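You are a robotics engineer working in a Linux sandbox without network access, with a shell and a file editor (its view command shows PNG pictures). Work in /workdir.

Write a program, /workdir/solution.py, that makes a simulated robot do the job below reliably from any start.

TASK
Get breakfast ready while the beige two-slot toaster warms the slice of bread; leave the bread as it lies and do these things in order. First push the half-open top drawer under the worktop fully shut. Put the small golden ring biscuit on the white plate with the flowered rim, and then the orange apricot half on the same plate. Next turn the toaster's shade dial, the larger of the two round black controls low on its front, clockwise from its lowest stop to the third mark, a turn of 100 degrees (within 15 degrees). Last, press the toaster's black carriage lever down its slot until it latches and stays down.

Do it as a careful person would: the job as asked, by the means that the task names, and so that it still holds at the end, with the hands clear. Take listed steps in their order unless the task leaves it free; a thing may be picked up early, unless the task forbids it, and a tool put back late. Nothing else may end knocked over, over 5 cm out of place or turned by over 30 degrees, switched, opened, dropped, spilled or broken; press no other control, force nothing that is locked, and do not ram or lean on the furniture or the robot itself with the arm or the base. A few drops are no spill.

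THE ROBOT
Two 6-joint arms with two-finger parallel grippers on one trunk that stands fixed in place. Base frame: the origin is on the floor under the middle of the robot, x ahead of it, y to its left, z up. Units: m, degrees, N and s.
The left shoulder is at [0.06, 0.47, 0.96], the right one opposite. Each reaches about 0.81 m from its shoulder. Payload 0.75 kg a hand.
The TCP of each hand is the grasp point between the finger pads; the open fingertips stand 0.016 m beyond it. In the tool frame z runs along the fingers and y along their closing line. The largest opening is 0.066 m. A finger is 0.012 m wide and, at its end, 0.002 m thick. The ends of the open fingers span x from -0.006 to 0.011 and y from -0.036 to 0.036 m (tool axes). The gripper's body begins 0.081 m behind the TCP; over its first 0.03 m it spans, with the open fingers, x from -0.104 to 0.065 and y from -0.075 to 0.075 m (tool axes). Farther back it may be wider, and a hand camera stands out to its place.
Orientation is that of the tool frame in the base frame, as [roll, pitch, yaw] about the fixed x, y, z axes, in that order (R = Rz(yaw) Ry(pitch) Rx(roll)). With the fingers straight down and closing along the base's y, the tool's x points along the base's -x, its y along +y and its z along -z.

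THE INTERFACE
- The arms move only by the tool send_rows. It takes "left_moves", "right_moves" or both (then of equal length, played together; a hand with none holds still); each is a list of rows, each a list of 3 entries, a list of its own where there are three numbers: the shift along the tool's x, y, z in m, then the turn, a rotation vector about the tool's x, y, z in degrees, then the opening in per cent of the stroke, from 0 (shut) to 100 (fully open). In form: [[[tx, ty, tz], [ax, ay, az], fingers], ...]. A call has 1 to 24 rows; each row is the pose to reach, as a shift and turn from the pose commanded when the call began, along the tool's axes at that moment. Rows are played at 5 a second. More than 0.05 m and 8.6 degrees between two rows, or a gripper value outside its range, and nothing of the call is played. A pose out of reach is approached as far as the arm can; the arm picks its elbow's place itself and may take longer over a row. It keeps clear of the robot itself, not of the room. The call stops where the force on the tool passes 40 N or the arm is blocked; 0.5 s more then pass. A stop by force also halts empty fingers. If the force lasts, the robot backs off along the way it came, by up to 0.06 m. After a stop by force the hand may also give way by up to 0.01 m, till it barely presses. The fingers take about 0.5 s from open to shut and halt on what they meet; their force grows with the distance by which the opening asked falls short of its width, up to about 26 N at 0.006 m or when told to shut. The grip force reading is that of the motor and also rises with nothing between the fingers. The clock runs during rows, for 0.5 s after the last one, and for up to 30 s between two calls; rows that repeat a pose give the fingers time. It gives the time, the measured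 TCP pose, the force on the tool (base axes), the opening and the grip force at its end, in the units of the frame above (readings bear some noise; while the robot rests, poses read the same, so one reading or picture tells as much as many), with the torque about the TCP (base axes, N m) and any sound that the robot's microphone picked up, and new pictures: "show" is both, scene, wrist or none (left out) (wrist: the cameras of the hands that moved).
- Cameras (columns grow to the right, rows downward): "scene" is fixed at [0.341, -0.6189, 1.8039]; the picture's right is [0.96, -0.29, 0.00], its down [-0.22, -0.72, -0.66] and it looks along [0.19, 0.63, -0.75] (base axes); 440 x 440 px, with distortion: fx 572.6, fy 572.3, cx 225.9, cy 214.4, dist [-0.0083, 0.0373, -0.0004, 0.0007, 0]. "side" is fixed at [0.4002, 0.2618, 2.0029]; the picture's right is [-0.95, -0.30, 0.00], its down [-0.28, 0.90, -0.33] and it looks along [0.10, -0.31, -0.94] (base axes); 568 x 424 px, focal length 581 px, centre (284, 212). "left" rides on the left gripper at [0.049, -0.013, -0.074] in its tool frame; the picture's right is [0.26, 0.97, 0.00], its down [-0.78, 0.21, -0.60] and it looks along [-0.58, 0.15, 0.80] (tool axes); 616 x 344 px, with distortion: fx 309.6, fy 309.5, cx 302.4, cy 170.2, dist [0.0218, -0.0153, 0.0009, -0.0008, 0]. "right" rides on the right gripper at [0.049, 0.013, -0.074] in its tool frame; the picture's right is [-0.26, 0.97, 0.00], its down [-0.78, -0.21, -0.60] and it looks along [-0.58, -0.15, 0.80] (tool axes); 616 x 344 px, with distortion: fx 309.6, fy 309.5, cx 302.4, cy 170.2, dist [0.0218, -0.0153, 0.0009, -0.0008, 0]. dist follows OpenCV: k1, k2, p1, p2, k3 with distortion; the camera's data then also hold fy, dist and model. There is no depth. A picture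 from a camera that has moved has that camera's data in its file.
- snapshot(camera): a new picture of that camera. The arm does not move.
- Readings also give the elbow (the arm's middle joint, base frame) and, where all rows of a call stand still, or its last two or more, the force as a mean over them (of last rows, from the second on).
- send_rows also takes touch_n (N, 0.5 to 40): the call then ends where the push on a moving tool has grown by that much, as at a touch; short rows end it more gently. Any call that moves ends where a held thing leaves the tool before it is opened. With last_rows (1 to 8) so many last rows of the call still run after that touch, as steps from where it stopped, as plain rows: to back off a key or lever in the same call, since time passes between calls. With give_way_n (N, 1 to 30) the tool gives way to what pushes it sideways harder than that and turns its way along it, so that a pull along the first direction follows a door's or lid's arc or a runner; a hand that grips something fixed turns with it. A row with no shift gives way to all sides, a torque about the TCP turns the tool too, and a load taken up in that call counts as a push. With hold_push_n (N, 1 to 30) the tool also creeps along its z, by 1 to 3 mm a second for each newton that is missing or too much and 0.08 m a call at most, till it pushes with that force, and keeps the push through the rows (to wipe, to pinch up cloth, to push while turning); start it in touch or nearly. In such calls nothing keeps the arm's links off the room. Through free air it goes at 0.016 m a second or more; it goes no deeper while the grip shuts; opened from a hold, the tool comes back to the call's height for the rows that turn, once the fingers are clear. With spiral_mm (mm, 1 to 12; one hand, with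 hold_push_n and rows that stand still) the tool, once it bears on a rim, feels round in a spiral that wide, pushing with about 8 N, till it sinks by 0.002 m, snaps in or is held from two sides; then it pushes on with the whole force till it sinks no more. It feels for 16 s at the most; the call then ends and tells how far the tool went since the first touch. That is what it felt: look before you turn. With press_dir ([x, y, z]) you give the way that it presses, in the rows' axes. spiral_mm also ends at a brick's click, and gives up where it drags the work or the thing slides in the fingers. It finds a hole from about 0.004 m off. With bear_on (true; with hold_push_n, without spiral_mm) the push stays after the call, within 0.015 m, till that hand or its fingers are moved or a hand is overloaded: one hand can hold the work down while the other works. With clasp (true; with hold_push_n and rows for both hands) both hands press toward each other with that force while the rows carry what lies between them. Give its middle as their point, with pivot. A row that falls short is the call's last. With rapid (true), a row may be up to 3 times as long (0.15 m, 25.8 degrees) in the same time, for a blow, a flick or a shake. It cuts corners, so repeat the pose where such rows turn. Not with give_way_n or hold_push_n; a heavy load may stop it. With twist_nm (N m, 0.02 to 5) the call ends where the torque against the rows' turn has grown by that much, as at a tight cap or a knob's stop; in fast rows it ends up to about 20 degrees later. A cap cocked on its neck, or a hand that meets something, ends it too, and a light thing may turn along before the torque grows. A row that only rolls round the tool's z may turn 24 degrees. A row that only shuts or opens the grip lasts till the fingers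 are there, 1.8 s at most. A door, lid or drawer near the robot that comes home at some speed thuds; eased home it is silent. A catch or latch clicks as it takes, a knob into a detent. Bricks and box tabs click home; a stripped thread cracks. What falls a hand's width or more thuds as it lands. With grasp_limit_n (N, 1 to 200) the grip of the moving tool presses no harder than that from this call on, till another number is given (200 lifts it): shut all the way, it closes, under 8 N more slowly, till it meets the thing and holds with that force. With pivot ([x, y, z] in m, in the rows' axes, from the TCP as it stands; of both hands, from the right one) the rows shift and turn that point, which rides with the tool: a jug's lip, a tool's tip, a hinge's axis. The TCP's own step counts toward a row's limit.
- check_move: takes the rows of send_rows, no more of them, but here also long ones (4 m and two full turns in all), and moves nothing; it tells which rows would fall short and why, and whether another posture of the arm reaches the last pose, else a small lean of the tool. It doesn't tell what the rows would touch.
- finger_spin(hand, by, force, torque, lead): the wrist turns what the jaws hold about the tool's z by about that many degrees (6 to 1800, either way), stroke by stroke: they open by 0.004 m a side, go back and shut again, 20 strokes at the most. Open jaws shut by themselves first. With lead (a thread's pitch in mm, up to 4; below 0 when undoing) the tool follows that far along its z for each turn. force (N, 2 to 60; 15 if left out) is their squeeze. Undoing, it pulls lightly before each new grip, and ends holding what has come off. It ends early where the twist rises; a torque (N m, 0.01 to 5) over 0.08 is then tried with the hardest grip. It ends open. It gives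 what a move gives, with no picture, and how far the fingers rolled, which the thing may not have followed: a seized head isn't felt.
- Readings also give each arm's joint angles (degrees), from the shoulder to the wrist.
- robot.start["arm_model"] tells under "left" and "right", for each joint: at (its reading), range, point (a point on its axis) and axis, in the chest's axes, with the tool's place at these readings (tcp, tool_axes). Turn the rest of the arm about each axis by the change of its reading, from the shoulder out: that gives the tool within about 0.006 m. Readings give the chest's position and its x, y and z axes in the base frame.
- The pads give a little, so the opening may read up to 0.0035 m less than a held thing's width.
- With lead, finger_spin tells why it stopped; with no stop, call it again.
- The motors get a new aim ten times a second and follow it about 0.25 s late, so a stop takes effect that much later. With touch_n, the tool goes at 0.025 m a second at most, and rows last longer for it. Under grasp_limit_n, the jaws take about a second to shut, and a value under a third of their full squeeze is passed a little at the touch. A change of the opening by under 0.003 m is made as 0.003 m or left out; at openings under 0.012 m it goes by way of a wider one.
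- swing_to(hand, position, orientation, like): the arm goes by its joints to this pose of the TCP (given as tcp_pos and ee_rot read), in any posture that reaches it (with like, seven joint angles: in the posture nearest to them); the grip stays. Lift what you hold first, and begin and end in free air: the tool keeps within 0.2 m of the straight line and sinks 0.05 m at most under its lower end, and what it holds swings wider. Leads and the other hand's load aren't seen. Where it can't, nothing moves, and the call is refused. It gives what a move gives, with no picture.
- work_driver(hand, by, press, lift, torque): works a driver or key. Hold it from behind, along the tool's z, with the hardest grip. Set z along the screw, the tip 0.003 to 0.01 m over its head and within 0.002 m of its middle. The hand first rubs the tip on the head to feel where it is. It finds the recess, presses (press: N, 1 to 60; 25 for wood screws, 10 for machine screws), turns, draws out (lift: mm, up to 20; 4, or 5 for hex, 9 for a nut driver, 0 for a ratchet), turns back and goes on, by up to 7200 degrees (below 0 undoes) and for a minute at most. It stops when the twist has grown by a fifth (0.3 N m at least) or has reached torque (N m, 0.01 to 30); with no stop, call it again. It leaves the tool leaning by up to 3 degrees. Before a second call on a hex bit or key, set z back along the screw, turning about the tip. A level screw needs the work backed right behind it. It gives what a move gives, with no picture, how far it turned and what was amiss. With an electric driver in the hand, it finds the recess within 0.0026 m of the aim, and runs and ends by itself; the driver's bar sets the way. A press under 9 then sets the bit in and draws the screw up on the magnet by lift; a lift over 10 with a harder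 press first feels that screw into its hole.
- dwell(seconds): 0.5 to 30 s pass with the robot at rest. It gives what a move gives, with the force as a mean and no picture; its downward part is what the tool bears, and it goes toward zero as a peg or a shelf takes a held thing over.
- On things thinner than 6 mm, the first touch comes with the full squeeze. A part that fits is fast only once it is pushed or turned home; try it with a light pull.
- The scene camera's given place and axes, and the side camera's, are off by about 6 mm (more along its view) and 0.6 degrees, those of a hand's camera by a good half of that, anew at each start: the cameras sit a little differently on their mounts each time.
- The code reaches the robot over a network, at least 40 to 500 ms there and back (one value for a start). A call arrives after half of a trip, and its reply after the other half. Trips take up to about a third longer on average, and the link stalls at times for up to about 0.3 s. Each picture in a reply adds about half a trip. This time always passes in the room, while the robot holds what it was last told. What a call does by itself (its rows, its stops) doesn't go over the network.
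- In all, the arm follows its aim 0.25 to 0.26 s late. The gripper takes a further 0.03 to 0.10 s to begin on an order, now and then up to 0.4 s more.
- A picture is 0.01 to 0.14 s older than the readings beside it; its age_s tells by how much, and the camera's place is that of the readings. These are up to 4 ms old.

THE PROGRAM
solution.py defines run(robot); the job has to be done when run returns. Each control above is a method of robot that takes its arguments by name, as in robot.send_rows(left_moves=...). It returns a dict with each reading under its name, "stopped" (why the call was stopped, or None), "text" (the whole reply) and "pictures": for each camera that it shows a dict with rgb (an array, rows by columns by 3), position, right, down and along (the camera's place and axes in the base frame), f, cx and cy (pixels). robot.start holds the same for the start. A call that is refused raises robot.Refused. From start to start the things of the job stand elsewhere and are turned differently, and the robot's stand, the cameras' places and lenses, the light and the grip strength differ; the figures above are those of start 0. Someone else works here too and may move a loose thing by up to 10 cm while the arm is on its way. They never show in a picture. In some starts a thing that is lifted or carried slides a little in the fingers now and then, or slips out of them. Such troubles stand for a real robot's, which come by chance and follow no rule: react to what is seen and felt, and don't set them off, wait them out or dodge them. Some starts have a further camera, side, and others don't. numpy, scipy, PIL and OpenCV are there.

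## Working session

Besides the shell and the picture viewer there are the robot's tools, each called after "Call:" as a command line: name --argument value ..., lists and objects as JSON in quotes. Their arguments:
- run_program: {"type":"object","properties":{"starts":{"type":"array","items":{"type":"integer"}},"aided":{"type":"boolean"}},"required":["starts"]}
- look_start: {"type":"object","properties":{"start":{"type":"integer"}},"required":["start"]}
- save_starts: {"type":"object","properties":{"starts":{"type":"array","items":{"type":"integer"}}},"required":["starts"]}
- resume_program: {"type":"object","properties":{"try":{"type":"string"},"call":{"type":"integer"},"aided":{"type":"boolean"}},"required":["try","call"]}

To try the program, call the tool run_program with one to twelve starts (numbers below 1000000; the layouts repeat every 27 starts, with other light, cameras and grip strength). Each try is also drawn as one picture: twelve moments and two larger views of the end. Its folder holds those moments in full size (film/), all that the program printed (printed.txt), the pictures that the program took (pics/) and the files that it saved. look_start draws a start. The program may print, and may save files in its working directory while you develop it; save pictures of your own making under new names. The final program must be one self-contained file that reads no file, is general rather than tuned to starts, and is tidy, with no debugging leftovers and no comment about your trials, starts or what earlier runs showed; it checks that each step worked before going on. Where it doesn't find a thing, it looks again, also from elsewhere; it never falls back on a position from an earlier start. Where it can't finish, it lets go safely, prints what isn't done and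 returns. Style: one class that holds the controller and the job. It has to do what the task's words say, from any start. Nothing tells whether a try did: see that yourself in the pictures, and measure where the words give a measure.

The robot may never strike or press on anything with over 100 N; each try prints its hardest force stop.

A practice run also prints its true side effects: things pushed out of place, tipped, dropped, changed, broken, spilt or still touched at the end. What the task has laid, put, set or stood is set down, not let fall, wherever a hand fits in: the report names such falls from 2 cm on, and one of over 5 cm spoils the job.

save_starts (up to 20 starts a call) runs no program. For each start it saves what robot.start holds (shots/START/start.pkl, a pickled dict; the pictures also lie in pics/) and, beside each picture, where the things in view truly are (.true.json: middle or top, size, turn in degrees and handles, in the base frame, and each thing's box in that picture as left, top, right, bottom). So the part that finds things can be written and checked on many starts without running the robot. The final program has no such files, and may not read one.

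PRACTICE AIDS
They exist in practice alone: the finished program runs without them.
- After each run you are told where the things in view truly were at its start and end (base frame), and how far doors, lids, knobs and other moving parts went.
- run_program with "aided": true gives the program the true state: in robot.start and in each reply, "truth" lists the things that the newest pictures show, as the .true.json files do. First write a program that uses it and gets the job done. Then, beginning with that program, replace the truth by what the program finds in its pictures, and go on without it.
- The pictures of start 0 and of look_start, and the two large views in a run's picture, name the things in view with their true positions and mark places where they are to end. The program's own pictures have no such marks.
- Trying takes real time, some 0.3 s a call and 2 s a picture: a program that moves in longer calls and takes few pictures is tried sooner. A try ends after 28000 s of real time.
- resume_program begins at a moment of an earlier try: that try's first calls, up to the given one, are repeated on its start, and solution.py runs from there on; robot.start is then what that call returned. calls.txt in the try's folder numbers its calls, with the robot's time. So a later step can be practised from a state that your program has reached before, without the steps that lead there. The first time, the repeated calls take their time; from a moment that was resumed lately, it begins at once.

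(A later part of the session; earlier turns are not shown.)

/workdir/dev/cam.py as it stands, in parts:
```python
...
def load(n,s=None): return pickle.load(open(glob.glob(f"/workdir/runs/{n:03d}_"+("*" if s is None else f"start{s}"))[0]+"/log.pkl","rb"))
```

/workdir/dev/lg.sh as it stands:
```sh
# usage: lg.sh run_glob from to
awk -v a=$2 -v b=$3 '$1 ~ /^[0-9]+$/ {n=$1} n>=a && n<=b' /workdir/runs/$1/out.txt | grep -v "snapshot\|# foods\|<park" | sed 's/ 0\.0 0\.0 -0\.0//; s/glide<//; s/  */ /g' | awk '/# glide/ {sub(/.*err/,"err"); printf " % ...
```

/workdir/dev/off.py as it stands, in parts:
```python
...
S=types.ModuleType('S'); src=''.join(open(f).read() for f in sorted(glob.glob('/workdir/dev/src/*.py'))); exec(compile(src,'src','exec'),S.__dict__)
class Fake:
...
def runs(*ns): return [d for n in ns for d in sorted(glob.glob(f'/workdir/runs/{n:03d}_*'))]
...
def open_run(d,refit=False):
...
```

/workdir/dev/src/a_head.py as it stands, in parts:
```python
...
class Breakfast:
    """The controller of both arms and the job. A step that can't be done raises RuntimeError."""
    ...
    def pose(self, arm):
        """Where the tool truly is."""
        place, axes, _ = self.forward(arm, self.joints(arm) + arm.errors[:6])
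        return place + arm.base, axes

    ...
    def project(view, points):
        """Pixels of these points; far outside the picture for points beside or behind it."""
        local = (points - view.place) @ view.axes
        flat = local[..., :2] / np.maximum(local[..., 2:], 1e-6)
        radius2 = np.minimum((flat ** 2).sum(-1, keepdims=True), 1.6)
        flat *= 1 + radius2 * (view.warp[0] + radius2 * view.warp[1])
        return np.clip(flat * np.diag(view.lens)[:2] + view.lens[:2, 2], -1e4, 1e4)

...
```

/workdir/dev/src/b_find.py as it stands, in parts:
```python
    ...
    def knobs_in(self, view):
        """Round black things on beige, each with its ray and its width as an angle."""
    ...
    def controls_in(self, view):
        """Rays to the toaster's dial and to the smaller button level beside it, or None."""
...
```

Call:
run_program --starts '[27,28,29,30,31,32,33,34,35,36,37,38]'

```text
start 27: the program ran to its end; ended at 339 s after 286 calls; force stops 2, the hardest at 40 N; side effects: none; picture: runs/023_start27/film.png
truly, at the start (base frame, m): top right sink run drawer middle [0.732, -0.206, 0.778], slid to 0.09 (shut 0.0, open 0.475); ring biscuit middle [0.696, 0.261, 0.915], turned -159.0 degrees; floral plate middle [0.66, 0.1, 0.92], turned 90.0 degrees; apricot half middle [0.609, -0.094, 0.918], turned 25.0 degrees; toaster browning dial middle [0.692, -0.15, 0.948], turned to 0.0 degrees (shut 0.0, open 250.0); toaster lever middle [0.801, -0.12, 1.036], slid to -0.0 (shut 0.0, open 0.076); tongs middle [0.635, 0.506, 0.925], turned 90.0 degrees
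truly, at the end (base frame, m): top right sink run drawer middle [0.822, -0.206, 0.778], slid to 0.0 (shut 0.0, open 0.475); ring biscuit middle [0.645, 0.129, 0.92], turned -179.0 degrees; floral plate middle [0.66, 0.1, 0.92], turned 90.0 degrees; apricot half middle [0.645, 0.078, 0.923], turned 35.0 degrees; toaster browning dial middle [0.692, -0.15, 0.948], turned to 99.8 degrees (shut 0.0, open 250.0); toaster lever middle [0.801, -0.12, 0.961], slid to 0.0754 (shut 0.0, open 0.076); tongs middle [0.635, 0.506, 0.925], turned 90.0 degrees
truly, parts that move: top right sink run drawer slides from 0 (shut) to 475 (open) mm: 90 at the start, 0 to 90 on the way, 0 at the end; toaster browning dial turns from 0 (shut) to 250 (open) degrees: 0 at the start, 0 to 99.8 on the way, 99.8 at the end; toaster lever slides from 0 (shut) to 76 (open) mm: -0 at the start, -0 to 76 on the way, 75.4 at the end; right hot plate heat dial turns from 210 (shut) to 0 (open) degrees: 210 at the start, 210 to 210 on the way, 210 at the end; waffle iron switch slides from 0 (shut) to 14 (open) mm: -0 at the start, -0 to -0 on the way, -0 at the end; toaster cancel button slides from 0 (shut) to 2 (open) mm: -0 at the start, -0 to -0 on the way, -0 at the end; waffle iron lid turns from 0 (shut) to 102 (open) degrees: -0 at the start, -0 to -0 on the way, -0 at the end; blender speed dial turns from 0 (shut) to 120 (open) degrees: 0 at the start, 0 to 0 on the way, 0 at the end
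Breakfast is ready.

start 28: the program ran to its end; ended at 228 s after 199 calls; force stops 19, the hardest at 50 N; side effects: none; picture: runs/023_start28/film.png
truly, at the start (base frame, m): top right sink run drawer middle [0.732, -0.256, 0.778], slid to 0.09 (shut 0.0, open 0.475); ring biscuit middle [0.599, 0.232, 0.915], turned -132.0 degrees; floral plate middle [0.66, 0.05, 0.92], turned 90.0 degrees; apricot half middle [0.608, -0.163, 0.918], turned 50.0 degrees; toaster browning dial middle [0.692, -0.2, 0.948], turned to 0.0 degrees (shut 0.0, open 250.0); toaster lever middle [0.801, -0.17, 1.036], slid to -0.0 (shut 0.0, open 0.076); tongs middle [0.635, 0.456, 0.925], turned 90.0 degrees
truly, at the end (base frame, m): top right sink run drawer middle [0.822, -0.256, 0.778], slid to 0.0 (shut 0.0, open 0.475); ring biscuit middle [0.599, 0.232, 0.915], turned -132.0 degrees; floral plate middle [0.66, 0.05, 0.92], turned 90.0 degrees; apricot half middle [0.608, -0.163, 0.918], turned 50.0 degrees; toaster browning dial middle [0.692, -0.2, 0.948], turned to 0.0 degrees (shut 0.0, open 250.0); toaster lever middle [0.801, -0.17, 1.036], slid to -0.0 (shut 0.0, open 0.076); tongs middle [0.635, 0.456, 0.925], turned 90.0 degrees
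truly, parts that move: top right sink run drawer slides from 0 (shut) to 475 (open) mm: 90 at the start, -0 to 90 on the way, 0 at the end; toaster browning dial turns from 0 (shut) to 250 (open) degrees: 0 at the start, 0 to 0 on the way, 0 at the end; toaster lever slides from 0 (shut) to 76 (open) mm: -0 at the start, -0 to -0 on the way, -0 at the end; right hot plate heat dial turns from 210 (shut) to 0 (open) degrees: 210 at the start, 210 to 210 on the way, 210 at the end; waffle iron switch slides from 0 (shut) to 14 (open) mm: -0 at the start, -0 to -0 on the way, -0 at the end; waffle iron lid turns from 0 (shut) to 102 (open) degrees: -0 at the start, -0 to -0 on the way, -0 at the end; toaster cancel button slides from 0 (shut) to 2 (open) mm: -0 at the start, -0 to -0 on the way, -0 at the end; blender speed dial turns from 0 (shut) to 120 (open) degrees: 0 at the start, 0 to 0 on the way, 0 at the end
Stopped: the drawer does not click shut. Not done: shutting the drawer, the biscuit onto the plate, the apricot onto the plate, setting the dial, pressing the lever.

start 29: the program ran to its end; ended at 376 s after 347 calls; force stops 13, the hardest at 40 N; side effects: none; picture: runs/023_start29/film.png
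truly, at the start (base frame, m): top right sink run drawer middle [0.732, -0.206, 0.778], slid to 0.09 (shut 0.0, open 0.475); ring biscuit middle [0.722, 0.274, 0.915], turned 103.0 degrees; floral plate middle [0.66, 0.1, 0.92], turned 90.0 degrees; apricot half middle [0.627, -0.11, 0.918], turned -158.0 degrees; toaster browning dial middle [0.692, -0.15, 0.948], turned to 0.0 degrees (shut 0.0, open 250.0); toaster lever middle [0.801, -0.12, 1.036], slid to -0.0 (shut 0.0, open 0.076); tongs middle [0.635, 0.506, 0.925], turned 90.0 degrees
truly, at the end (base frame, m): top right sink run drawer middle [0.822, -0.206, 0.778], slid to 0.0001 (shut 0.0, open 0.475); ring biscuit middle [0.655, 0.132, 0.92], turned 90.0 degrees; floral plate middle [0.66, 0.1, 0.92], turned 90.0 degrees; apricot half middle [0.679, 0.065, 0.923], turned -149.0 degrees; toaster browning dial middle [0.692, -0.151, 0.948], turned to 100.0 degrees (shut 0.0, open 250.0); toaster lever middle [0.801, -0.121, 0.961], slid to 0.0754 (shut 0.0, open 0.076); tongs middle [0.635, 0.506, 0.925], turned 90.0 degrees
truly, parts that move: top right sink run drawer slides from 0 (shut) to 475 (open) mm: 90 at the start, 0.1 to 90 on the way, 0.1 at the end; toaster browning dial turns from 0 (shut) to 250 (open) degrees: 0 at the start, 0 to 100.3 on the way, 100 at the end; toaster lever slides from 0 (shut) to 76 (open) mm: -0 at the start, -0 to 76 on the way, 75.4 at the end; right hot plate heat dial turns from 210 (shut) to 0 (open) degrees: 210 at the start, 210 to 210 on the way, 210 at the end; waffle iron switch slides from 0 (shut) to 14 (open) mm: -0 at the start, -0 to -0 on the way, -0 at the end; toaster cancel button slides from 0 (shut) to 2 (open) mm: -0 at the start,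 -0 to -0 on the way, -0 at the end; waffle iron lid turns from 0 (shut) to 102 (open) degrees: -0 at the start, -0 to -0 on the way, -0 at the end; blender speed dial turns from 0 (shut) to 120 (open) degrees: 0 at the start, 0 to 0 on the way, 0 at the end
Breakfast is ready.

start 30: the program ran to its end; ended at 450 s after 322 calls; force stops 0; side effects: none; picture: runs/023_start30/film.png
truly, at the start (base frame, m): top right sink run drawer middle [0.732, -0.206, 0.778], slid to 0.09 (shut 0.0, open 0.475); ring biscuit middle [0.717, 0.297, 0.915], turned -34.0 degrees; floral plate middle [0.66, 0.1, 0.92], turned 90.0 degrees; apricot half middle [0.655, -0.129, 0.918], turned 43.0 degrees; toaster browning dial middle [0.692, -0.15, 0.948], turned to 0.0 degrees (shut 0.0, open 250.0); toaster lever middle [0.801, -0.12, 1.036], slid to -0.0 (shut 0.0, open 0.076); tongs middle [0.635, 0.506, 0.925], turned 90.0 degrees
truly, at the end (base frame, m): top right sink run drawer middle [0.822, -0.206, 0.778], slid to 0.0001 (shut 0.0, open 0.475); ring biscuit middle [0.647, 0.127, 0.92], turned -61.0 degrees; floral plate middle [0.66, 0.1, 0.92], turned 90.0 degrees; apricot half middle [0.651, 0.073, 0.923], turned 48.0 degrees; toaster browning dial middle [0.692, -0.15, 0.948], turned to 99.9 degrees (shut 0.0, open 250.0); toaster lever middle [0.801, -0.12, 0.961], slid to 0.0754 (shut 0.0, open 0.076); tongs middle [0.635, 0.506, 0.925], turned 90.0 degrees
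truly, parts that move: top right sink run drawer slides from 0 (shut) to 475 (open) mm: 90 at the start, 0 to 90 on the way, 0.1 at the end; toaster browning dial turns from 0 (shut) to 250 (open) degrees: 0 at the start, 0 to 99.9 on the way, 99.9 at the end; toaster lever slides from 0 (shut) to 76 (open) mm: -0 at the start, -0 to 76 on the way, 75.4 at the end; right hot plate heat dial turns from 210 (shut) to 0 (open) degrees: 210 at the start, 210 to 210 on the way, 210 at the end; waffle iron switch slides from 0 (shut) to 14 (open) mm: -0 at the start, -0 to -0 on the way, -0 at the end; waffle iron lid turns from 0 (shut) to 102 (open) degrees: -0 at the start, -0 to -0 on the way, -0 at the end; toaster cancel button slides from 0 (shut) to 2 (open) mm: -0 at the start, -0 to -0 on the way, -0 at the end; blender speed dial turns from 0 (shut) to 120 (open) degrees: 0 at the start, 0 to 0 on the way, 0 at the end
Breakfast is ready.

start 31: the program ran to its end; ended at 377 s after 328 calls; force stops 1, the hardest at 40 N; side effects: none; picture: runs/023_start31/film.png
truly, at the start (base frame, m): top right sink run drawer middle [0.732, -0.206, 0.778], slid to 0.09 (shut 0.0, open 0.475); ring biscuit middle [0.661, 0.305, 0.915], turned -122.0 degrees; floral plate middle [0.652, 0.108, 0.92], turned -90.0 degrees; apricot half middle [0.627, -0.14, 0.918], turned 125.0 degrees; toaster browning dial middle [0.692, -0.15, 0.948], turned to 0.0 degrees (shut 0.0, open 250.0); toaster lever middle [0.801, -0.12, 1.036], slid to -0.0 (shut 0.0, open 0.076); tongs middle [0.635, 0.506, 0.925], turned 90.0 degrees
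truly, at the end (base frame, m): top right sink run drawer middle [0.822, -0.206, 0.778], slid to 0.0 (shut 0.0, open 0.475); ring biscuit middle [0.638, 0.133, 0.92], turned -136.0 degrees; floral plate middle [0.652, 0.108, 0.92], turned -90.0 degrees; apricot half middle [0.653, 0.081, 0.923], turned 123.0 degrees; toaster browning dial middle [0.692, -0.15, 0.948], turned to 99.9 degrees (shut 0.0, open 250.0); toaster lever middle [0.801, -0.12, 0.961], slid to 0.0754 (shut 0.0, open 0.076); tongs middle [0.635, 0.506, 0.925], turned 90.0 degrees
truly, parts that move: top right sink run drawer slides from 0 (shut) to 475 (open) mm: 90 at the start, 0 to 90 on the way, 0 at the end; toaster browning dial turns from 0 (shut) to 250 (open) degrees: 0 at the start, 0 to 99.9 on the way, 99.9 at the end; toaster lever slides from 0 (shut) to 76 (open) mm: -0 at the start, -0 to 76 on the way, 75.4 at the end; right hot plate heat dial turns from 210 (shut) to 0 (open) degrees: 210 at the start, 210 to 210 on the way, 210 at the end; waffle iron switch slides from 0 (shut) to 14 (open) mm: -0 at the start, -0 to -0 on the way, -0 at the end; toaster cancel button slides from 0 (shut) to 2 (open) mm: -0 at the start, -0 to -0 on the way, -0 at the end; waffle iron lid turns from 0 (shut) to 102 (open) degrees: -0 at the start, -0 to -0 on the way, -0 at the end; blender speed dial turns from 0 (shut) to 120 (open) degrees: 0 at the start, 0 to 0 on the way, 0 at the end
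Breakfast is ready.

start 32: the program ran to its end; ended at 369 s after 340 calls; force stops 0; side effects: none; picture: runs/023_start32/film.png
truly, at the start (base frame, m): top right sink run drawer middle [0.732, -0.206, 0.778], slid to 0.09 (shut 0.0, open 0.475); ring biscuit middle [0.73, 0.248, 0.915], turned -174.0 degrees; floral plate middle [0.66, 0.1, 0.92], turned 90.0 degrees; apricot half middle [0.636, -0.072, 0.918], turned -55.0 degrees; toaster browning dial middle [0.692, -0.15, 0.948], turned to 0.0 degrees (shut 0.0, open 250.0); toaster lever middle [0.801, -0.12, 1.036], slid to -0.0 (shut 0.0, open 0.076); tongs middle [0.635, 0.506, 0.925], turned 90.0 degrees
truly, at the end (base frame, m): top right sink run drawer middle [0.822, -0.206, 0.778], slid to 0.0 (shut 0.0, open 0.475); ring biscuit middle [0.655, 0.131, 0.92], turned -178.0 degrees; floral plate middle [0.66, 0.1, 0.92], turned 90.0 degrees; apricot half middle [0.681, 0.065, 0.923], turned -53.0 degrees; toaster browning dial middle [0.692, -0.15, 0.948], turned to 100.0 degrees (shut 0.0, open 250.0); toaster lever middle [0.801, -0.12, 0.961], slid to 0.0754 (shut 0.0, open 0.076); tongs middle [0.635, 0.506, 0.925], turned 90.0 degrees
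truly, parts that move: top right sink run drawer slides from 0 (shut) to 475 (open) mm: 90 at the start, 0 to 90 on the way, 0 at the end; toaster browning dial turns from 0 (shut) to 250 (open) degrees: 0 at the start, 0 to 100 on the way, 100 at the end; toaster lever slides from 0 (shut) to 76 (open) mm: -0 at the start, -0 to 76 on the way, 75.4 at the end; right hot plate heat dial turns from 210 (shut) to 0 (open) degrees: 210 at the start, 210 to 210 on the way, 210 at the end; waffle iron switch slides from 0 (shut) to 14 (open) mm: -0 at the start, -0 to -0 on the way, -0 at the end; toaster cancel button slides from 0 (shut) to 2 (open) mm: -0 at the start, -0 to -0 on the way, -0 at the end; waffle iron lid turns from 0 (shut) to 102 (open) degrees: -0 at the start, -0 to -0 on the way, -0 at the end; blender speed dial turns from 0 (shut) to 120 (open) degrees: 0 at the start, 0 to 0 on the way, 0 at the end
Breakfast is ready.

start 33: the program ran to its end; ended at 435 s after 324 calls; force stops 0; side effects: none; picture: runs/023_start33/film.png
truly, at the start (base frame, m): top right sink run drawer middle [0.732, -0.206, 0.778], slid to 0.09 (shut 0.0, open 0.475); ring biscuit middle [0.688, 0.323, 0.915], turned 119.0 degrees; floral plate middle [0.66, 0.1, 0.92], turned 90.0 degrees; apricot half middle [0.651, -0.134, 0.918], turned 144.0 degrees; toaster browning dial middle [0.692, -0.15, 0.948], turned to 0.0 degrees (shut 0.0, open 250.0); toaster lever middle [0.801, -0.12, 1.036], slid to -0.0 (shut 0.0, open 0.076); tongs middle [0.635, 0.506, 0.925], turned 90.0 degrees
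truly, at the end (base frame, m): top right sink run drawer middle [0.822, -0.206, 0.778], slid to 0.0001 (shut 0.0, open 0.475); ring biscuit middle [0.644, 0.128, 0.92], turned 102.0 degrees; floral plate middle [0.66, 0.1, 0.92], turned 90.0 degrees; apricot half middle [0.647, 0.074, 0.923], turned 166.0 degrees; toaster browning dial middle [0.692, -0.151, 0.948], turned to 100.0 degrees (shut 0.0, open 250.0); toaster lever middle [0.801, -0.12, 0.961], slid to 0.0754 (shut 0.0, open 0.076); tongs middle [0.635, 0.506, 0.925], turned 90.0 degrees
truly, parts that move: top right sink run drawer slides from 0 (shut) to 475 (open) mm: 90 at the start, 0.1 to 90 on the way, 0.1 at the end; toaster browning dial turns from 0 (shut) to 250 (open) degrees: 0 at the start, 0 to 100.1 on the way, 100 at the end; toaster lever slides from 0 (shut) to 76 (open) mm: -0 at the start, -0 to 76 on the way, 75.4 at the end; right hot plate heat dial turns from 210 (shut) to 0 (open) degrees: 210 at the start, 210 to 210 on the way, 210 at the end; waffle iron switch slides from 0 (shut) to 14 (open) mm: -0 at the start, -0 to -0 on the way, -0 at the end; waffle iron lid turns from 0 (shut) to 102 (open) degrees: -0 at the start, -0 to -0 on the way, -0 at the end; toaster cancel button slides from 0 (shut) to 2 (open) mm: -0 at the start, -0 to -0 on the way, -0 at the end; blender speed dial turns from 0 (shut) to 120 (open) degrees: 0 at the start, 0 to 0 on the way, 0 at the end
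Breakfast is ready.

start 34: the program ran to its end; ended at 447 s after 328 calls; force stops 3, the hardest at 40 N; side effects: none; picture: runs/023_start34/film.png
truly, at the start (base frame, m): top right sink run drawer middle [0.732, -0.206, 0.778], slid to 0.09 (shut 0.0, open 0.475); ring biscuit middle [0.675, 0.249, 0.915], turned 114.0 degrees; floral plate middle [0.66, 0.1, 0.92], turned 90.0 degrees; apricot half middle [0.614, -0.105, 0.918], turned -175.0 degrees; toaster browning dial middle [0.692, -0.15, 0.948], turned to 0.0 degrees (shut 0.0, open 250.0); toaster lever middle [0.801, -0.12, 1.036], slid to -0.0 (shut 0.0, open 0.076); tongs middle [0.635, 0.506, 0.925], turned 90.0 degrees
truly, at the end (base frame, m): top right sink run drawer middle [0.822, -0.206, 0.778], slid to 0.0 (shut 0.0, open 0.475); ring biscuit middle [0.637, 0.125, 0.92], turned 103.0 degrees; floral plate middle [0.66, 0.1, 0.92], turned 90.0 degrees; apricot half middle [0.638, 0.071, 0.923], turned 172.0 degrees; toaster browning dial middle [0.692, -0.15, 0.948], turned to 99.9 degrees (shut 0.0, open 250.0); toaster lever middle [0.801, -0.12, 0.961], slid to 0.0754 (shut 0.0, open 0.076); tongs middle [0.635, 0.506, 0.925], turned 90.0 degrees
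truly, parts that move: top right sink run drawer slides from 0 (shut) to 475 (open) mm: 90 at the start, 0 to 90 on the way, 0 at the end; toaster browning dial turns from 0 (shut) to 250 (open) degrees: 0 at the start, 0 to 99.9 on the way, 99.9 at the end; toaster lever slides from 0 (shut) to 76 (open) mm: -0 at the start, -0 to 76 on the way, 75.4 at the end; right hot plate heat dial turns from 210 (shut) to 0 (open) degrees: 210 at the start, 210 to 210 on the way, 210 at the end; waffle iron switch slides from 0 (shut) to 14 (open) mm: -0 at the start, -0 to -0 on the way, -0 at the end; toaster cancel button slides from 0 (shut) to 2 (open) mm: -0 at the start, -0 to -0 on the way, -0 at the end; waffle iron lid turns from 0 (shut) to 102 (open) degrees: -0 at the start, -0 to -0 on the way, -0 at the end; blender speed dial turns from 0 (shut) to 120 (open) degrees: 0 at the start, 0 to 0 on the way, 0 at the end
Breakfast is ready.

start 35: the program ran to its end; ended at 151 s after 118 calls; force stops 0; side effects: none; picture: runs/023_start35/film.png
truly, at the start (base frame, m): top right sink run drawer middle [0.732, -0.256, 0.778], slid to 0.09 (shut 0.0, open 0.475); ring biscuit middle [0.671, 0.229, 0.915], turned 20.0 degrees; floral plate middle [0.66, 0.05, 0.92], turned 90.0 degrees; apricot half middle [0.612, -0.096, 0.918], turned -159.0 degrees; toaster browning dial middle [0.692, -0.2, 0.948], turned to 0.0 degrees (shut 0.0, open 250.0); toaster lever middle [0.801, -0.17, 1.036], slid to -0.0 (shut 0.0, open 0.076); tongs middle [0.635, 0.456, 0.925], turned 90.0 degrees
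truly, at the end (base frame, m): top right sink run drawer middle [0.732, -0.256, 0.778], slid to 0.09 (shut 0.0, open 0.475); ring biscuit middle [0.671, 0.229, 0.915], turned 20.0 degrees; floral plate middle [0.66, 0.05, 0.92], turned 90.0 degrees; apricot half middle [0.612, -0.096, 0.918], turned -159.0 degrees; toaster browning dial middle [0.692, -0.2, 0.948], turned to 0.0 degrees (shut 0.0, open 250.0); toaster lever middle [0.801, -0.17, 1.036], slid to -0.0 (shut 0.0, open 0.076); tongs middle [0.635, 0.456, 0.925], turned 90.0 degrees
truly, parts that move: top right sink run drawer slides from 0 (shut) to 475 (open) mm: 90 at the start, 90 to 90 on the way, 90 at the end; toaster browning dial turns from 0 (shut) to 250 (open) degrees: 0 at the start, 0 to 0 on the way, 0 at the end; toaster lever slides from 0 (shut) to 76 (open) mm: -0 at the start, -0 to -0 on the way, -0 at the end; right hot plate heat dial turns from 210 (shut) to 0 (open) degrees: 210 at the start, 210 to 210 on the way, 210 at the end; waffle iron switch slides from 0 (shut) to 14 (open) mm: -0 at the start, -0 to -0 on the way, -0 at the end; toaster cancel button slides from 0 (shut) to 2 (open) mm: -0 at the start, -0 to -0 on the way, -0 at the end; waffle iron lid turns from 0 (shut) to 102 (open) degrees: -0 at the start, -0 to -0 on the way, -0 at the end; blender speed dial turns from 0 (shut) to 120 (open) degrees: 0 at the start, 0 to 0 on the way, 0 at the end
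Stopped: the toaster is not in sight. Not done: shutting the drawer, the biscuit onto the plate, the apricot onto the plate, setting the dial, pressing the lever.

start 36: the program ran to its end; ended at 302 s after 291 calls; force stops 2, the hardest at 40 N; side effects: none; picture: runs/023_start36/film.png
truly, at the start (base frame, m): top right sink run drawer middle [0.732, -0.206, 0.778], slid to 0.09 (shut 0.0, open 0.475); ring biscuit middle [0.601, 0.28, 0.915], turned 114.0 degrees; floral plate middle [0.66, 0.1, 0.92], turned 90.0 degrees; apricot half middle [0.599, -0.073, 0.918], turned 55.0 degrees; toaster browning dial middle [0.692, -0.15, 0.948], turned to 0.0 degrees (shut 0.0, open 250.0); toaster lever middle [0.801, -0.12, 1.036], slid to -0.0 (shut 0.0, open 0.076); tongs middle [0.635, 0.506, 0.925], turned 90.0 degrees
truly, at the end (base frame, m): top right sink run drawer middle [0.822, -0.206, 0.778], slid to 0.0001 (shut 0.0, open 0.475); ring biscuit middle [0.644, 0.128, 0.92], turned 104.0 degrees; floral plate middle [0.66, 0.1, 0.92], turned 90.0 degrees; apricot half middle [0.645, 0.072, 0.923], turned 55.0 degrees; toaster browning dial middle [0.692, -0.15, 0.948], turned to 99.9 degrees (shut 0.0, open 250.0); toaster lever middle [0.801, -0.12, 0.961], slid to 0.0754 (shut 0.0, open 0.076); tongs middle [0.635, 0.506, 0.925], turned 90.0 degrees
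truly, parts that move: top right sink run drawer slides from 0 (shut) to 475 (open) mm: 90 at the start, 0.1 to 90 on the way, 0.1 at the end; toaster browning dial turns from 0 (shut) to 250 (open) degrees: 0 at the start, 0 to 99.9 on the way, 99.9 at the end; toaster lever slides from 0 (shut) to 76 (open) mm: -0 at the start, -0 to 76 on the way, 75.4 at the end; right hot plate heat dial turns from 210 (shut) to 0 (open) degrees: 210 at the start, 210 to 210 on the way, 210 at the end; waffle iron switch slides from 0 (shut) to 14 (open) mm: -0 at the start, -0 to -0 on the way, -0 at the end; waffle iron lid turns from 0 (shut) to 102 (open) degrees: -0 at the start, -0 to -0 on the way, -0 at the end; toaster cancel button slides from 0 (shut) to 2 (open) mm: -0 at the start, -0 to -0 on the way, -0 at the end; blender speed dial turns from 0 (shut) to 120 (open) degrees: 0 at the start, 0 to 0 on the way, 0 at the end
Breakfast is ready.

start 37: the program ran to its end; ended at 467 s after 322 calls; force stops 0; side effects: none; picture: runs/023_start37/film.png
truly, at the start (base frame, m): top right sink run drawer middle [0.732, -0.206, 0.778], slid to 0.09 (shut 0.0, open 0.475); ring biscuit middle [0.646, 0.279, 0.915], turned -51.0 degrees; floral plate middle [0.66, 0.1, 0.92], turned 90.0 degrees; apricot half middle [0.607, -0.154, 0.918], turned 136.0 degrees; toaster browning dial middle [0.692, -0.15, 0.948], turned to 0.0 degrees (shut 0.0, open 250.0); toaster lever middle [0.801, -0.12, 1.036], slid to -0.0 (shut 0.0, open 0.076); tongs middle [0.635, 0.506, 0.925], turned 90.0 degrees
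truly, at the end (base frame, m): top right sink run drawer middle [0.822, -0.206, 0.778], slid to 0.0 (shut 0.0, open 0.475); ring biscuit middle [0.64, 0.126, 0.92], turned -61.0 degrees; floral plate middle [0.66, 0.1, 0.92], turned 90.0 degrees; apricot half middle [0.662, 0.073, 0.923], turned 133.0 degrees; toaster browning dial middle [0.692, -0.15, 0.948], turned to 100.0 degrees (shut 0.0, open 250.0); toaster lever middle [0.801, -0.12, 0.961], slid to 0.0754 (shut 0.0, open 0.076); tongs middle [0.635, 0.506, 0.925], turned 90.0 degrees
truly, parts that move: top right sink run drawer slides from 0 (shut) to 475 (open) mm: 90 at the start, 0 to 90 on the way, 0 at the end; toaster browning dial turns from 0 (shut) to 250 (open) degrees: 0 at the start, 0 to 100 on the way, 100 at the end; toaster lever slides from 0 (shut) to 76 (open) mm: -0 at the start, -0 to 75.9 on the way, 75.4 at the end; right hot plate heat dial turns from 210 (shut) to 0 (open) degrees: 210 at the start, 210 to 210 on the way, 210 at the end; waffle iron switch slides from 0 (shut) to 14 (open) mm: -0 at the start, -0 to -0 on the way, -0 at the end; toaster cancel button slides from 0 (shut) to 2 (open) mm: -0 at the start, -0 to -0 on the way, -0 at the end; waffle iron lid turns from 0 (shut) to 102 (open) degrees: -0 at the start, -0 to -0 on the way, -0 at the end; blender speed dial turns from 0 (shut) to 120 (open) degrees: 0 at the start, 0 to 0 on the way, 0 at the end
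Breakfast is ready.

start 38: the program ran to its end; ended at 478 s after 349 calls; force stops 4, the hardest at 40 N; side effects: none; picture: runs/023_start38/film.png
truly, at the start (base frame, m): top right sink run drawer middle [0.732, -0.206, 0.778], slid to 0.09 (shut 0.0, open 0.475); ring biscuit middle [0.723, 0.308, 0.915], turned 15.0 degrees; floral plate middle [0.66, 0.1, 0.92], turned 90.0 degrees; apricot half middle [0.622, -0.087, 0.918], turned -62.0 degrees; toaster browning dial middle [0.692, -0.15, 0.948], turned to 0.0 degrees (shut 0.0, open 250.0); toaster lever middle [0.801, -0.12, 1.036], slid to -0.0 (shut 0.0, open 0.076); tongs middle [0.635, 0.506, 0.925], turned 90.0 degrees
truly, at the end (base frame, m): top right sink run drawer middle [0.822, -0.206, 0.778], slid to 0.0 (shut 0.0, open 0.475); ring biscuit middle [0.653, 0.129, 0.92], turned 0.0 degrees; floral plate middle [0.661, 0.102, 0.92], turned 90.0 degrees; apricot half middle [0.653, 0.072, 0.923], turned -69.0 degrees; toaster browning dial middle [0.692, -0.15, 0.948], turned to 100.0 degrees (shut 0.0, open 250.0); toaster lever middle [0.801, -0.12, 0.961], slid to 0.0754 (shut 0.0, open 0.076); tongs middle [0.635, 0.506, 0.925], turned 90.0 degrees
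truly, parts that move: top right sink run drawer slides from 0 (shut) to 475 (open) mm: 90 at the start, 0 to 90 on the way, 0 at the end; toaster browning dial turns from 0 (shut) to 250 (open) degrees: 0 at the start, 0 to 100 on the way, 100 at the end; toaster lever slides from 0 (shut) to 76 (open) mm: -0 at the start, -0 to 75.9 on the way, 75.4 at the end; right hot plate heat dial turns from 210 (shut) to 0 (open) degrees: 210 at the start, 210 to 210 on the way, 210 at the end; waffle iron switch slides from 0 (shut) to 14 (open) mm: -0 at the start, -0 to -0 on the way, -0 at the end; toaster cancel button slides from 0 (shut) to 2 (open) mm: -0 at the start, -0 to -0 on the way, -0 at the end; waffle iron lid turns from 0 (shut) to 102 (open) degrees: -0 at the start, -0 to -0 on the way, -0 at the end; blender speed dial turns from 0 (shut) to 120 (open) degrees: 0 at the start, 0 to 0 on the way, 0 at the end
Breakfast is ready.
```

```bash
cd /workdir/dev; sh lg.sh 023_start28 56 135 170 | grep -v "width<\|survey\|snapshot" | sed 's/<shut_drawer//' | cut -c1-130 | head -70
```

```text
56 r steady<fingers [ 373.5 -254.2 868.2] tilt 71.6 F [ -4. -1. -12.] w 0.066 0.0
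57 r fingers [ 374.2 -253.5 869.3] tilt 71.8 F [ 1. -1. -10.] w 0.0 0.1
58 r shut_drawer [ 474.4 -253.1 830.4] tilt 72.2 F [-8. -5. 8.] w 0.0 0.0 err [2.3 2. 1.8]
59 r press [ 480.6 -253.4 830.5] tilt 72.1 F [-9. -3. 8.] w 0.0 0.1
60 r press [ 487.3 -253.5 829. ] tilt 72.0 F [-8. -4. 6.] w 0.0 0.0
61 r press [ 494.6 -253.1 830. ] tilt 72.2 F [-10. -5. 8.] w 0.0 0.0
62 r press [ 500.4 -252.4 829.6] tilt 72.0 F [-9. -3. 6.] w 0.0 0.0
63 r press [ 507.7 -253.2 828.6] tilt 72.0 F [-8. -4. 7.] w 0.0 0.1
64 r press [ 513.7 -252.6 829.1] tilt 72.4 F [-15. -6. 8.] w 0.0 0.1
65 r press [ 520.7 -252.9 829.5] tilt 71.8 F [-14. -6. 6.] w 0.0 0.5
66 r press [ 526.5 -252.8 829.6] tilt 71.6 F [-16. -5. 8.] w 0.0 0.0
67 r press [ 533.4 -252.8 828.9] tilt 72.1 F [-13. -4. 10.] w 0.0 0.1
68 r press [ 540.4 -253. 829.3] tilt 72.3 F [-16. -5. 7.] w 0.0 0.0
69 r press [ 546.5 -253.2 829.3] tilt 72.0 F [-15. -5. 6.] w 0.0 0.0
70 r press [ 552.7 -253.2 828.6] tilt 71.6 F [-16. -5. 6.] w 0.0 0.2
71 r press [ 559.9 -252.7 829.2] tilt 71.9 F [-16. -6. 5.] w 0.0 0.0
72 r press [ 567.3 -252.3 829. ] tilt 72.3 F [-17. -6. 5.] w 0.0 0.0
73 r press [ 572.8 -253. 828.4] tilt 72.1 F [-17. -5. 5.] w 0.0 0.1
74 r press [ 579.7 -252.3 829.3] tilt 71.8 F [-17. -6. 4.] w 0.0 0.0
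75 r press [ 588.8 -253.8 831.5] tilt 72.2 F [-13. -4. 6.] w 0.0 0.0
76 r press [ 597.9 -255. 834.1] tilt 72.6 F [-10. -5. 4.] w 0.0 0.1
77 r press [ 601.7 -254.5 834.6] tilt 72.5 F [-6. 1. 3.] w 0.0003 1.2 STOP in row 1 (right hand): F 41 N
78 r steady<press [ 600.9 -254.2 833.9] tilt 72.4 F [-3. -1. -3.] w 0.0 0.7
79 r press [ 601.6 -254.4 834.3] tilt 72.4 F [-8. -3. 4.] w 0.0003 1.4 STOP in row 1 (right hand): F 40 N
80 r steady<press [ 601. -254.3 834.6] tilt 72.4 F [-5. -1. -4.] w 0.0 0.7
81 r press [ 601.3 -253.6 834.1] tilt 72.2 F [-6. -2. 2.] w 0.0003 1.3 STOP in row 1 (right hand): F 40 N
82 r steady<press [ 601.3 -253.8 834.1] tilt 72.1 F [-4. -1. -4.] w 0.0 0.5
 # press False err [1.8 0.2 5.8]
 # handle_in [ 0.5886 -0.26 0.783 ]
100 r swing [ 469.4 -259.8 866.3] tilt 71.3 F [3. 0. 7.] w 0.066 0.0
101 r steady<fingers [ 469.2 -260.6 866.4] tilt 71.4 F [-4. -1. -8.] w 0.066 0.1
102 r fingers [ 469.7 -260.3 867.3] tilt 71.5 F [ 1. -1. -8.] w 0.0 19.7
103 r shut_drawer [ 569.6 -258.8 828.4] tilt 72.0 F [-11. -4. 7.] w 0.0 19.1 err [0.5 1.5 0. ]
104 r press [ 576.6 -259.4 828.4] tilt 72.0 F [-10. -4. 7.] w 0.0 18.7
105 r press [ 583.2 -258.2 827.7] tilt 72.0 F [-11. -4. 6.] w 0.0 18.9
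106 r press [ 589.5 -259.4 826.8] tilt 72.0 F [-11. -5. 6.] w 0.0 18.8
107 r press [ 596.6 -258.1 828.8] tilt 71.9 F [-11. -5. 6.] w 0.0 19.0
108 r press [ 601.9 -258.2 827.9] tilt 72.1 F [-28. -10. 12.] w 0.0 18.8
109 r press [ 600.6 -252.9 827. ] tilt 71.8 F [-2. 2. 2.] w 0.0034 0.1 STOP in row 1 (right hand): F 50 N
110 r steady<press [ 600.2 -251.5 827.1] tilt 71.9 F [-1. 1. -2.] w 0.0 0.1
111 r press [ 601.2 -252. 827.3] tilt 71.7 F [-26. -6. 2.] w 0.0 0.1
112 r press [ 600.9 -251.7 827. ] tilt 71.4 F [-6. -2. 2.] w 0.0006 1.2 STOP in row 1 (right hand): F 44 N
113 r steady<press [ 601.1 -251.9 827.3] tilt 71.5 F [-1. -1. -2.] w 0.0003 0.9
114 r press [ 601.2 -252.6 826.7] tilt 71.3 F [-28. -8. 4.] w 0.0 0.0
115 r press [ 601.3 -251.1 827.6] tilt 71.3 F [-4. -1. 2.] w 0.0003 1.1 STOP in row 1 (right hand): F 40 N
116 r steady<press [ 601.5 -251.6 827.9] tilt 71.4 F [-3. -2. -1.] w 0.0 0.2
117 r press [ 601.2 -251.3 826.5] tilt 71.2 F [-23. -4. 5.] w 0.0 0.1
118 r press [ 601.3 -251.5 826.4] tilt 71.2 F [-4. 1. 1.] w 0.0003 0.9 STOP in row 1 (right hand): F 40 N
119 r steady<press [ 601.3 -251.5 826.4] tilt 71.2 F [-1. -1. -2.] w 0.0003 0.2
120 r press [ 601.3 -251.7 826.4] tilt 71.2 F [-22. -4. 1.] w 0.0 0.1
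121 r press [ 601.3 -250.7 826.3] tilt 71.3 F [-3. 0. 0.] w 0.0003 1.2 STOP in row 1 (right hand): F 40 N
122 r steady<press [ 600.8 -250.9 825.7] tilt 71.2 F [-2. 0. -2.] w 0.0003 0.2
123 r press [ 601.3 -250.7 826.3] tilt 71.3 F [-21. -4. 3.] w 0.0 0.1
124 r press [ 601.4 -251.3 825.4] tilt 71.2 F [-3. 0. 2.] w 0.0003 0.5 STOP in row 1 (right hand): F 40 N
125 r steady<press [ 601.1 -250.3 825.4] tilt 71.2 F [-0. 0. -4.] w 0.0003 0.7
126 r press [ 601.1 -250.5 825.3] tilt 71.2 F [-22. -2. 2.] w 0.0 0.0
127 r press [ 601.5 -250.9 825.1] tilt 71.3 F [-36. -7. 9.] w 0.0 0.0
128 r press [ 601.2 -250.2 825.1] tilt 71.2 F [-3. 0. 1.] w 0.0003 0.2 STOP in row 1 (right hand): F 40 N
129 r steady<press [ 601.2 -250.2 825.1] tilt 71.2 F [ 0. 0. -4.] w 0.0 0.3
 # press False err [1.3 0.7 4.2]
```

```bash
cd /workdir/dev; python3 - <<'E'
from off import *
j,V,T,L=open_run('../runs/023_start35')
for v in V['right']:
    print(v.i,v.tags[-1],[(k.pixel.round(),round(k.width,3)) for k in j.knobs_in(v)],j.controls_in(v) is not None,j.project(v,np.array([[.692,-.2,.948]]))[0].round())
E
```

```text
29 calibrate [] False [526. 265.]
32 calibrate [(array([442., 240.]), np.float64(0.032))] False [443. 241.]
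35 calibrate [] False [326. 278.]
38 calibrate [] False [592. 343.]
41 calibrate [] False [383. 357.]
44 calibrate [(array([332., 277.]), np.float64(0.055)), (array([380., 267.]), np.float64(0.025))] True [333. 279.]
47 calibrate [(array([365., 165.]), np.float64(0.065))] False [366. 166.]
50 calibrate [(array([337., 199.]), np.float64(0.024)), (array([295., 188.]), np.float64(0.064))] False [294. 190.]
53 calibrate [] False [422. 167.]
57 find_toaster [(array([422., 290.]), np.float64(0.022))] False [373. 296.]
60 find_toaster [(array([342., 229.]), np.float64(0.051)), (array([388., 220.]), np.float64(0.024))] True [343. 230.]
63 find_toaster [(array([363., 117.]), np.float64(0.06))] False [364. 118.]
66 find_toaster [(array([350., 177.]), np.float64(0.021)), (array([312., 162.]), np.float64(0.058))] False [311. 164.]
69 find_toaster [] False [441. 144.]
89 find_toaster [(array([419., 263.]), np.float64(0.021))] False [374. 265.]
92 find_toaster [(array([394., 200.]), np.float64(0.022)), (array([350., 206.]), np.float64(0.047))] True [351. 207.]
95 find_toaster [(array([368.,  86.]), np.float64(0.055)), (array([414.,  64.]), np.float64(0.024))] True [368.  87.]
98 find_toaster [] False [322. 145.]
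101 find_toaster [] False [443. 131.]
```

```bash
cd /workdir/dev; cat > t49.py <<'E'
from off import *
for d in runs(*map(int,sys.argv[1:])):
    L=pickle.load(open(d+'/log.pkl','rb')); j=S.Breakfast(Fake(L)); o=[]
    ed=[float(l.split()[2].strip('[')) for l in open(d+'/out.txt') if '# edge_in' in l]; e=np.mean(ed)
    P=[(i,rep,info) for i,(nm,kw,rep,info) in enumerate(L) if info and 'shut_drawer' in info[0] and 'press' in info[0] and i<100]
    for i,rep,info in P[-3:]:
        j.state=rep; a=j.right; a.errors,_,a.base=info[1]['right']; p,R=j.pose(a)
        tr=[t['now'] for t in rep.get('truth',[]) if t['name']=='top right sink run drawer']
        o.append('%.1f F%.0f %s %s%s |'%((p[0]-e)*1e3,rep['right_force'][0],tr,rep.get('heard',''),' STOP' if rep['stopped'] else ''))
    h=[l.split('[')[1].split()[0] for l in open(d+'/out.txt') if '# handle_in [' in l]
    print(d[-7:],'%.4f'%e,*o,['%.0f'%((float(x)-e)*1e3) for x in h],[ (i,rep['heard']) for i,(nm,kw,rep,info) in enumerate(L[:100]) if rep.get('heard')])
E
python3 t49.py 21 22 23; grep -c heard ../runs/023_start28/out.txt
```

```text
start10 0.5775 0.7 F-16 [0.0244]  | 11.1 F-9 [0.0133]  | 20.9 F-11 [0.0001] click | ['-94', '6'] [(77, 'click')]
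start11 0.5775 1.3 F-18 [0.0232]  | 9.3 F-17 [0.0146]  | 20.3 F-14 [0.0] click | ['-85', '-3'] [(76, 'click')]
start12 0.5782 2.4 F-17 [0.021]  | 13.0 F-11 [0.01]  | 20.6 F-12 [0.0] click | ['-85', '6'] [(76, 'click')]
start13 0.5761 -6.0 F-19 [0.0266]  | 1.0 F-19 [0.0198]  | 13.4 F-14 [0.0] click | ['-79', '6'] [(74, 'click')]
start14 0.5728 3.7 F-18 [0.0209]  | 14.4 F-10 [0.0033]  | 22.0 F-12 [0.0] click | ['-91', '6'] [(77, 'click')]
start15 0.5718 1.9 F-18 [0.0224]  | 11.0 F-11 [0.011]  | 18.1 F-13 [0.0001] click | ['-82', '3'] [(75, 'click')]
start16 0.5806 1.2 F-17 [0.0229]  | 8.7 F-13 [0.0151]  | 18.7 F-12 [0.0001] click | ['-94', '6'] [(77, 'click')]
_start5 0.5738 2.2 F-17 [0.0231]  | 13.2 F-12 [0.0122]  | 22.3 F-12 [0.0] click | ['-91', '6'] [(77, 'click')]
_start6 0.5728 2.0 F-17 [0.0225]  | 8.7 F-15 [0.0156]  | 18.3 F-13 [0.0] click | ['-88', '3'] [(76, 'click')]
_start7 0.5678 -4.5 F-17 [0.0289]  | 4.9 F-18 [0.0199]  | 14.7 F-10 [0.0001] click | ['-91', '3'] [(76, 'click')]
_start8 0.5706 1.9 F-17 [0.0221]  | 11.2 F-11 [0.0125]  | 19.1 F-12 [0.0] click | ['-88', '9'] [(76, 'click')]
_start9 0.5771 2.4 F-17 [0.02]  | 13.5 F-11 [0.0086]  | 21.8 F-13 [0.0] click | ['-91', '0'] [(77, 'click')]
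start10 0.5780 -0.1 F-16 [0.0231]  | 9.8 F-9 [0.0121]  | 18.7 F-11 [0.0001] click | ['-88', '6'] [(76, 'click')]
start12 0.5782 2.8 F-17 [0.02]  | 13.9 F-11 [0.0071]  | 20.7 F-12 [0.0] click | ['-85', '3'] [(76, 'click')]
start15 0.5720 -2.4 F-17 [0.0264]  | 4.4 F-16 [0.0195]  | 18.0 F-12 [0.0001] click | ['-82', '-3'] [(75, 'click')]
start16 0.5806 1.4 F-15 [0.0228]  | 11.1 F-12 [0.0124]  | 19.0 F-12 [0.0001] click | ['-94', '6'] [(77, 'click')]
start18 0.5764 1.7 F-16 [0.0229]  | 9.5 F-12 [0.0147]  | 18.5 F-13 [0.0001] click | ['-88', '6'] [(76, 'click')]
start19 0.5799 -0.3 F-20 [0.0227]  | 10.3 F-13 [0.0075]  | 17.9 F-14 [0.0001] click | ['-88', '3'] [(76, 'click')]
start21 0.5789 -0.8 F-17 [0.0258]  | 7.0 F-17 [0.0178]  | 19.1 F-13 [0.0001] click | ['-94', '3'] [(77, 'click')]
start22 0.5789 -3.4 F-18 [0.0272]  | 3.5 F-18 [0.0204]  | 14.1 F-11 [0.0] click | ['-85', '6'] [(75, 'click')]
start23 0.5779 4.9 F-17 [0.0184]  | 14.6 F-14 [0.0084]  | 23.3 F-15 [-0.0] click | ['-97', '3'] [(78, 'click')]
start24 0.5755 -2.2 F-17 [0.027]  | 5.6 F-17 [0.0192]  | 18.3 F-12 [0.0] click | ['-88', '6'] [(76, 'click')]
start25 0.5769 -3.1 F-16 [0.0262]  | 4.6 F-14 [0.0188]  | 16.5 F-10 [0.0] click | ['-97', '-9'] [(77, 'click')]
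start26 0.5764 4.6 F-18 [0.0187]  | 15.0 F-14 [0.0084]  | 23.5 F-25 [-0.0] click | ['-88', '3'] [(77, 'click')]
start27 0.5749 2.0 F-17 []  | 13.6 F-12 []  | 21.1 F-13 [] click | ['-79', '-0'] [(75, 'click')]
start28 0.5766 24.3 F-5 []  | 24.6 F-6 []  STOP | 24.5 F-4 []  | ['-85', '12', '10', '8'] [(77, 'click')]
start29 0.5731 -0.9 F-17 []  | 6.3 F-14 []  | 15.6 F-11 [] click | ['-91', '-6'] [(76, 'click')]
start30 0.5747 -3.1 F-18 []  | 2.7 F-19 []  | 14.2 F-12 [] click | ['-85', '6'] [(75, 'click')]
start31 0.5742 5.6 F-17 []  | 15.2 F-12 []  | 22.6 F-12 [] click | ['-91', '6'] [(77, 'click')]
start32 0.5743 2.8 F-16 []  | 11.6 F-13 []  | 20.5 F-12 [] click | ['-85', '3'] [(76, 'click')]
start33 0.5727 2.9 F-18 []  | 14.6 F-13 []  | 22.9 F-13 [] click | ['-91', '6'] [(77, 'click')]
start34 0.5682 3.8 F-18 []  | 14.3 F-10 []  | 22.2 F-13 [] click | ['-91', '0'] [(77, 'click')]
start35 0.5701 [] []
start36 0.5757 2.8 F-18 []  | 10.7 F-14 []  | 21.2 F-13 [] click | ['-85', '3'] [(76, 'click')]
start37 0.5771 -3.2 F-15 []  | 4.6 F-16 []  | 17.5 F-10 [] click | ['-82', '9'] [(75, 'click')]
start38 0.5783 0.7 F-19 []  | 12.1 F-13 []  | 21.2 F-14 [] click | ['-85', '0'] [(76, 'click')]
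0
```

```bash
cd /workdir/dev; cat > sm.py <<'E'
import sys,glob,re
for n in sys.argv[1:]:
  for d in sorted(glob.glob(f'/workdir/runs/{int(n):03d}_*')):
    t=open(d+'/out.txt').read(); ev=[]
    for l in t.split('\n'):
        l=l.strip()
        if l.startswith('# overview'): ev.append('O')
        elif l.startswith('# sight_plate None'): ev.append('noplate')
        elif l.startswith('# sight_food None'): ev.append('nofood')
        elif l.startswith('# pick'): ev.append('P' if 'True' in l else 'pickFAIL')
        elif l.startswith('# carry'): ev.append('C' if 'True' in l else 'carryFAIL')
        elif l.startswith('# read_dial'): ev.append('%.0f'%float(l.split()[-1]))
        elif l.startswith('# press'): ev.append('X' if 'True' in l else 'pressFAIL')
        elif l.startswith('# glide False'): ev.append('glideFAIL')
        elif l.startswith('# paddle_in None'): ev.append('nopaddle')
        elif 'left the tool' in l or 'left the' in l: ev.append('SLIP')
        elif 'STOP' in l: ev.append('s')
    print(d[-10:],' '.join(ev).replace('s s','ss').replace('s s','ss'))
E
python3 sm.py 22 23
```

```text
22_start10 X O P C O O P C O P C O -2 28 64 95 96 pressFAIL
22_start12 X O P C O O P C O P C O -3 30 63 96 pressFAIL
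22_start15 X O P C O O P C O -2 31 65 98 pressFAIL
22_start16 X O P s C O O P C O P C O -2 17 44 71 94 94 95 pressFAIL
22_start18 X O P C O O P C O -2 30 63 95 pressFAIL
22_start19 X O P C O O P C O P C O -2 25 63 98 pressFAIL
22_start21 X O P C O O P C O P C O -1 29 64 95 pressFAIL
22_start22 X O P C O O P C O -2 29 64 93 94 94 94 94 93
22_start23 X O P C O O s P C O P C O -3 29 64 94 97 pressFAIL
22_start24 X O P C O O P C O P C s O -1 29 63 96 pressFAIL
22_start25 X O P C O O P C O P C O -4 24 62 95 pressFAIL
22_start26 X O P C O O P C O P C O -2 30 65 97 pressFAIL
23_start27 X O P C O O P C ss O 1 35 66 100 pressFAIL
23_start28 sss pressFAIL sssssss pressFAIL sssssssss pressFAIL
23_start29 X O P sssss C s O O P C O s P ss C ssss O 1 34 67 100 pressFAIL
23_start30 X O P C O O P C O P C O -1 33 69 99 pressFAIL
23_start31 X O P C O O P C O P C s O 0 36 70 101 pressFAIL
23_start32 X O P C O O P C O P C O 0 32 68 100 pressFAIL
23_start33 X O P C O O P C O P C O -1 34 67 101 pressFAIL
23_start34 X O P C O O P C O P C sss O -1 31 68 100 pressFAIL
23_start35 
23_start36 X O P C O O P C ss O -0 33 67 101 pressFAIL
23_start37 X O P C O O P C O P C O 0 32 67 101 pressFAIL
23_start38 X O P C O O s P C O P C ss O -1 35 68 100 s pressFAIL
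```

```bash
cd /workdir/dev; grep "press_lever" ../runs/022_start18/out.txt | grep -v "look\|snapshot\|width" | sed 's/<press_lever//' | cut -c1-130 | tail -26
```

```text
246 r swing [ 600.1 -121.4 1071.3] tilt 59.0 F [ 3.  3. -2.] w 0.066 0.0 0.0001 100.2 -0.0
247 r steady<fingers [ 600.4 -121.1 1072.5] tilt 59.2 F [-1. -1. -5.] w 0.066 0.0 0.0001 100.2 -0.0
248 r fingers [ 600.5 -122.1 1073.5] tilt 59.3 F [ 2.  1. -0.] w 0.0 4.6 0.0001 100.2 -0.0
249 r glide [ 677.9 -124.3 1097.8] tilt 61.8 F [-27. -17. -10.] w 0.0 4.9 0.0001 100.2 -0.0
250 r press [ 678.7 -123.6 1096.8] tilt 62.2 F [4. 4. 7.] w 0.0 4.9 0.0001 100.2 -0.0
251 r press [ 679.5 -123.1 1089.2] tilt 61.9 F [-11.  -6.  -2.] w 0.0 4.8 0.0001 100.2 -0.0
252 r press [ 680.2 -123.2 1074.1] tilt 61.4 F [24. 18. 11.] w 0.0 4.5 0.0001 100.2 0.0141
253 r press [ 677.4 -124.  1070.7] tilt 61.9 F [22. 16. 10.] w 0.0 4.4 0.0001 100.2 0.0178
254 r press [ 678.1 -125.8 1065. ] tilt 62.2 F [14. 11.  8.] w 0.0 4.9 0.0001 100.1 0.0224
255 r press [ 677.5 -125.4 1064.1] tilt 62.1 F [8. 6. 9.] w 0.0 5.1 0.0001 100.1 0.0239
256 r press [ 677.6 -125.6 1059.5] tilt 62.2 F [18. 12. 12.] w 0.0 5.1 0.0001 100.1 0.0294
257 r press [ 677.9 -125.5 1058.4] tilt 62.4 F [ 7.  5. 10.] w 0.0 4.9 0.0001 100.1 0.0306
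258 r press [ 676.8 -124.2 1055. ] tilt 62.3 F [ 6.  4. 11.] w 0.0 4.9 0.0001 100.1 0.0335
259 r press [ 676.8 -123.6 1052.5] tilt 62.1 F [-11.  -8.   5.] w 0.0 5.4 0.0001 100.1 0.0356
260 r press [ 677.3 -122.9 1048.6] tilt 62.1 F [-10.  -8.   7.] w 0.0 5.5 0.0001 100.1 0.0409
261 r press [ 677.6 -123.6 1045.3] tilt 62.1 F [ 6.  4. 15.] w 0.0 5.3 0.0001 100.1 0.043
262 r press [ 677.4 -123.8 1038.1] tilt 61.9 F [ 8.  6. 15.] w 0.0 4.4 0.0001 100.1 0.0496
263 r press [ 677.6 -123.5 1035.1] tilt 62.0 F [ 8.  5. 16.] w 0.0 4.5 0.0001 100.1 0.0538
264 r press [ 677.6 -124.3 1012.2] tilt 60.3 F [ 2.  1. 12.] w 0.0 5.1 0.0001 100.1 0.0758
265 r press [ 679.4 -123.8 1012.4] tilt 62.7 F [17. 11. 15.] w 0.0 4.3 0.0001 100.1 0.0759
266 r press [ 677.8 -123.9 1011.6] tilt 62.6 F [14. 12. 16.] w 0.0 5.0 0.0001 100.1 0.076
267 r glide<shift [ 677.9 -124.  1020.4] tilt 62.0 F [ 0. -1. -8.] w 0.0 5.2 0.0001 100.1 0.0754
268 r glide<shift [ 597.2 -123.1 1040.9] tilt 62.1 F [18. 13. -2.] w 0.0 5.1 0.0001 100.1 0.0754
269 r steady<fingers [ 597.6 -123.4 1041.5] tilt 62.3 F [ 4.  4. -1.] w 0.0 4.7 0.0001 100.1 0.0754
270 r fingers [ 597.5 -123.1 1041.9] tilt 62.3 F [-5. -6. -2.] w 0.066 0.0 0.0001 100.1 0.0754
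```

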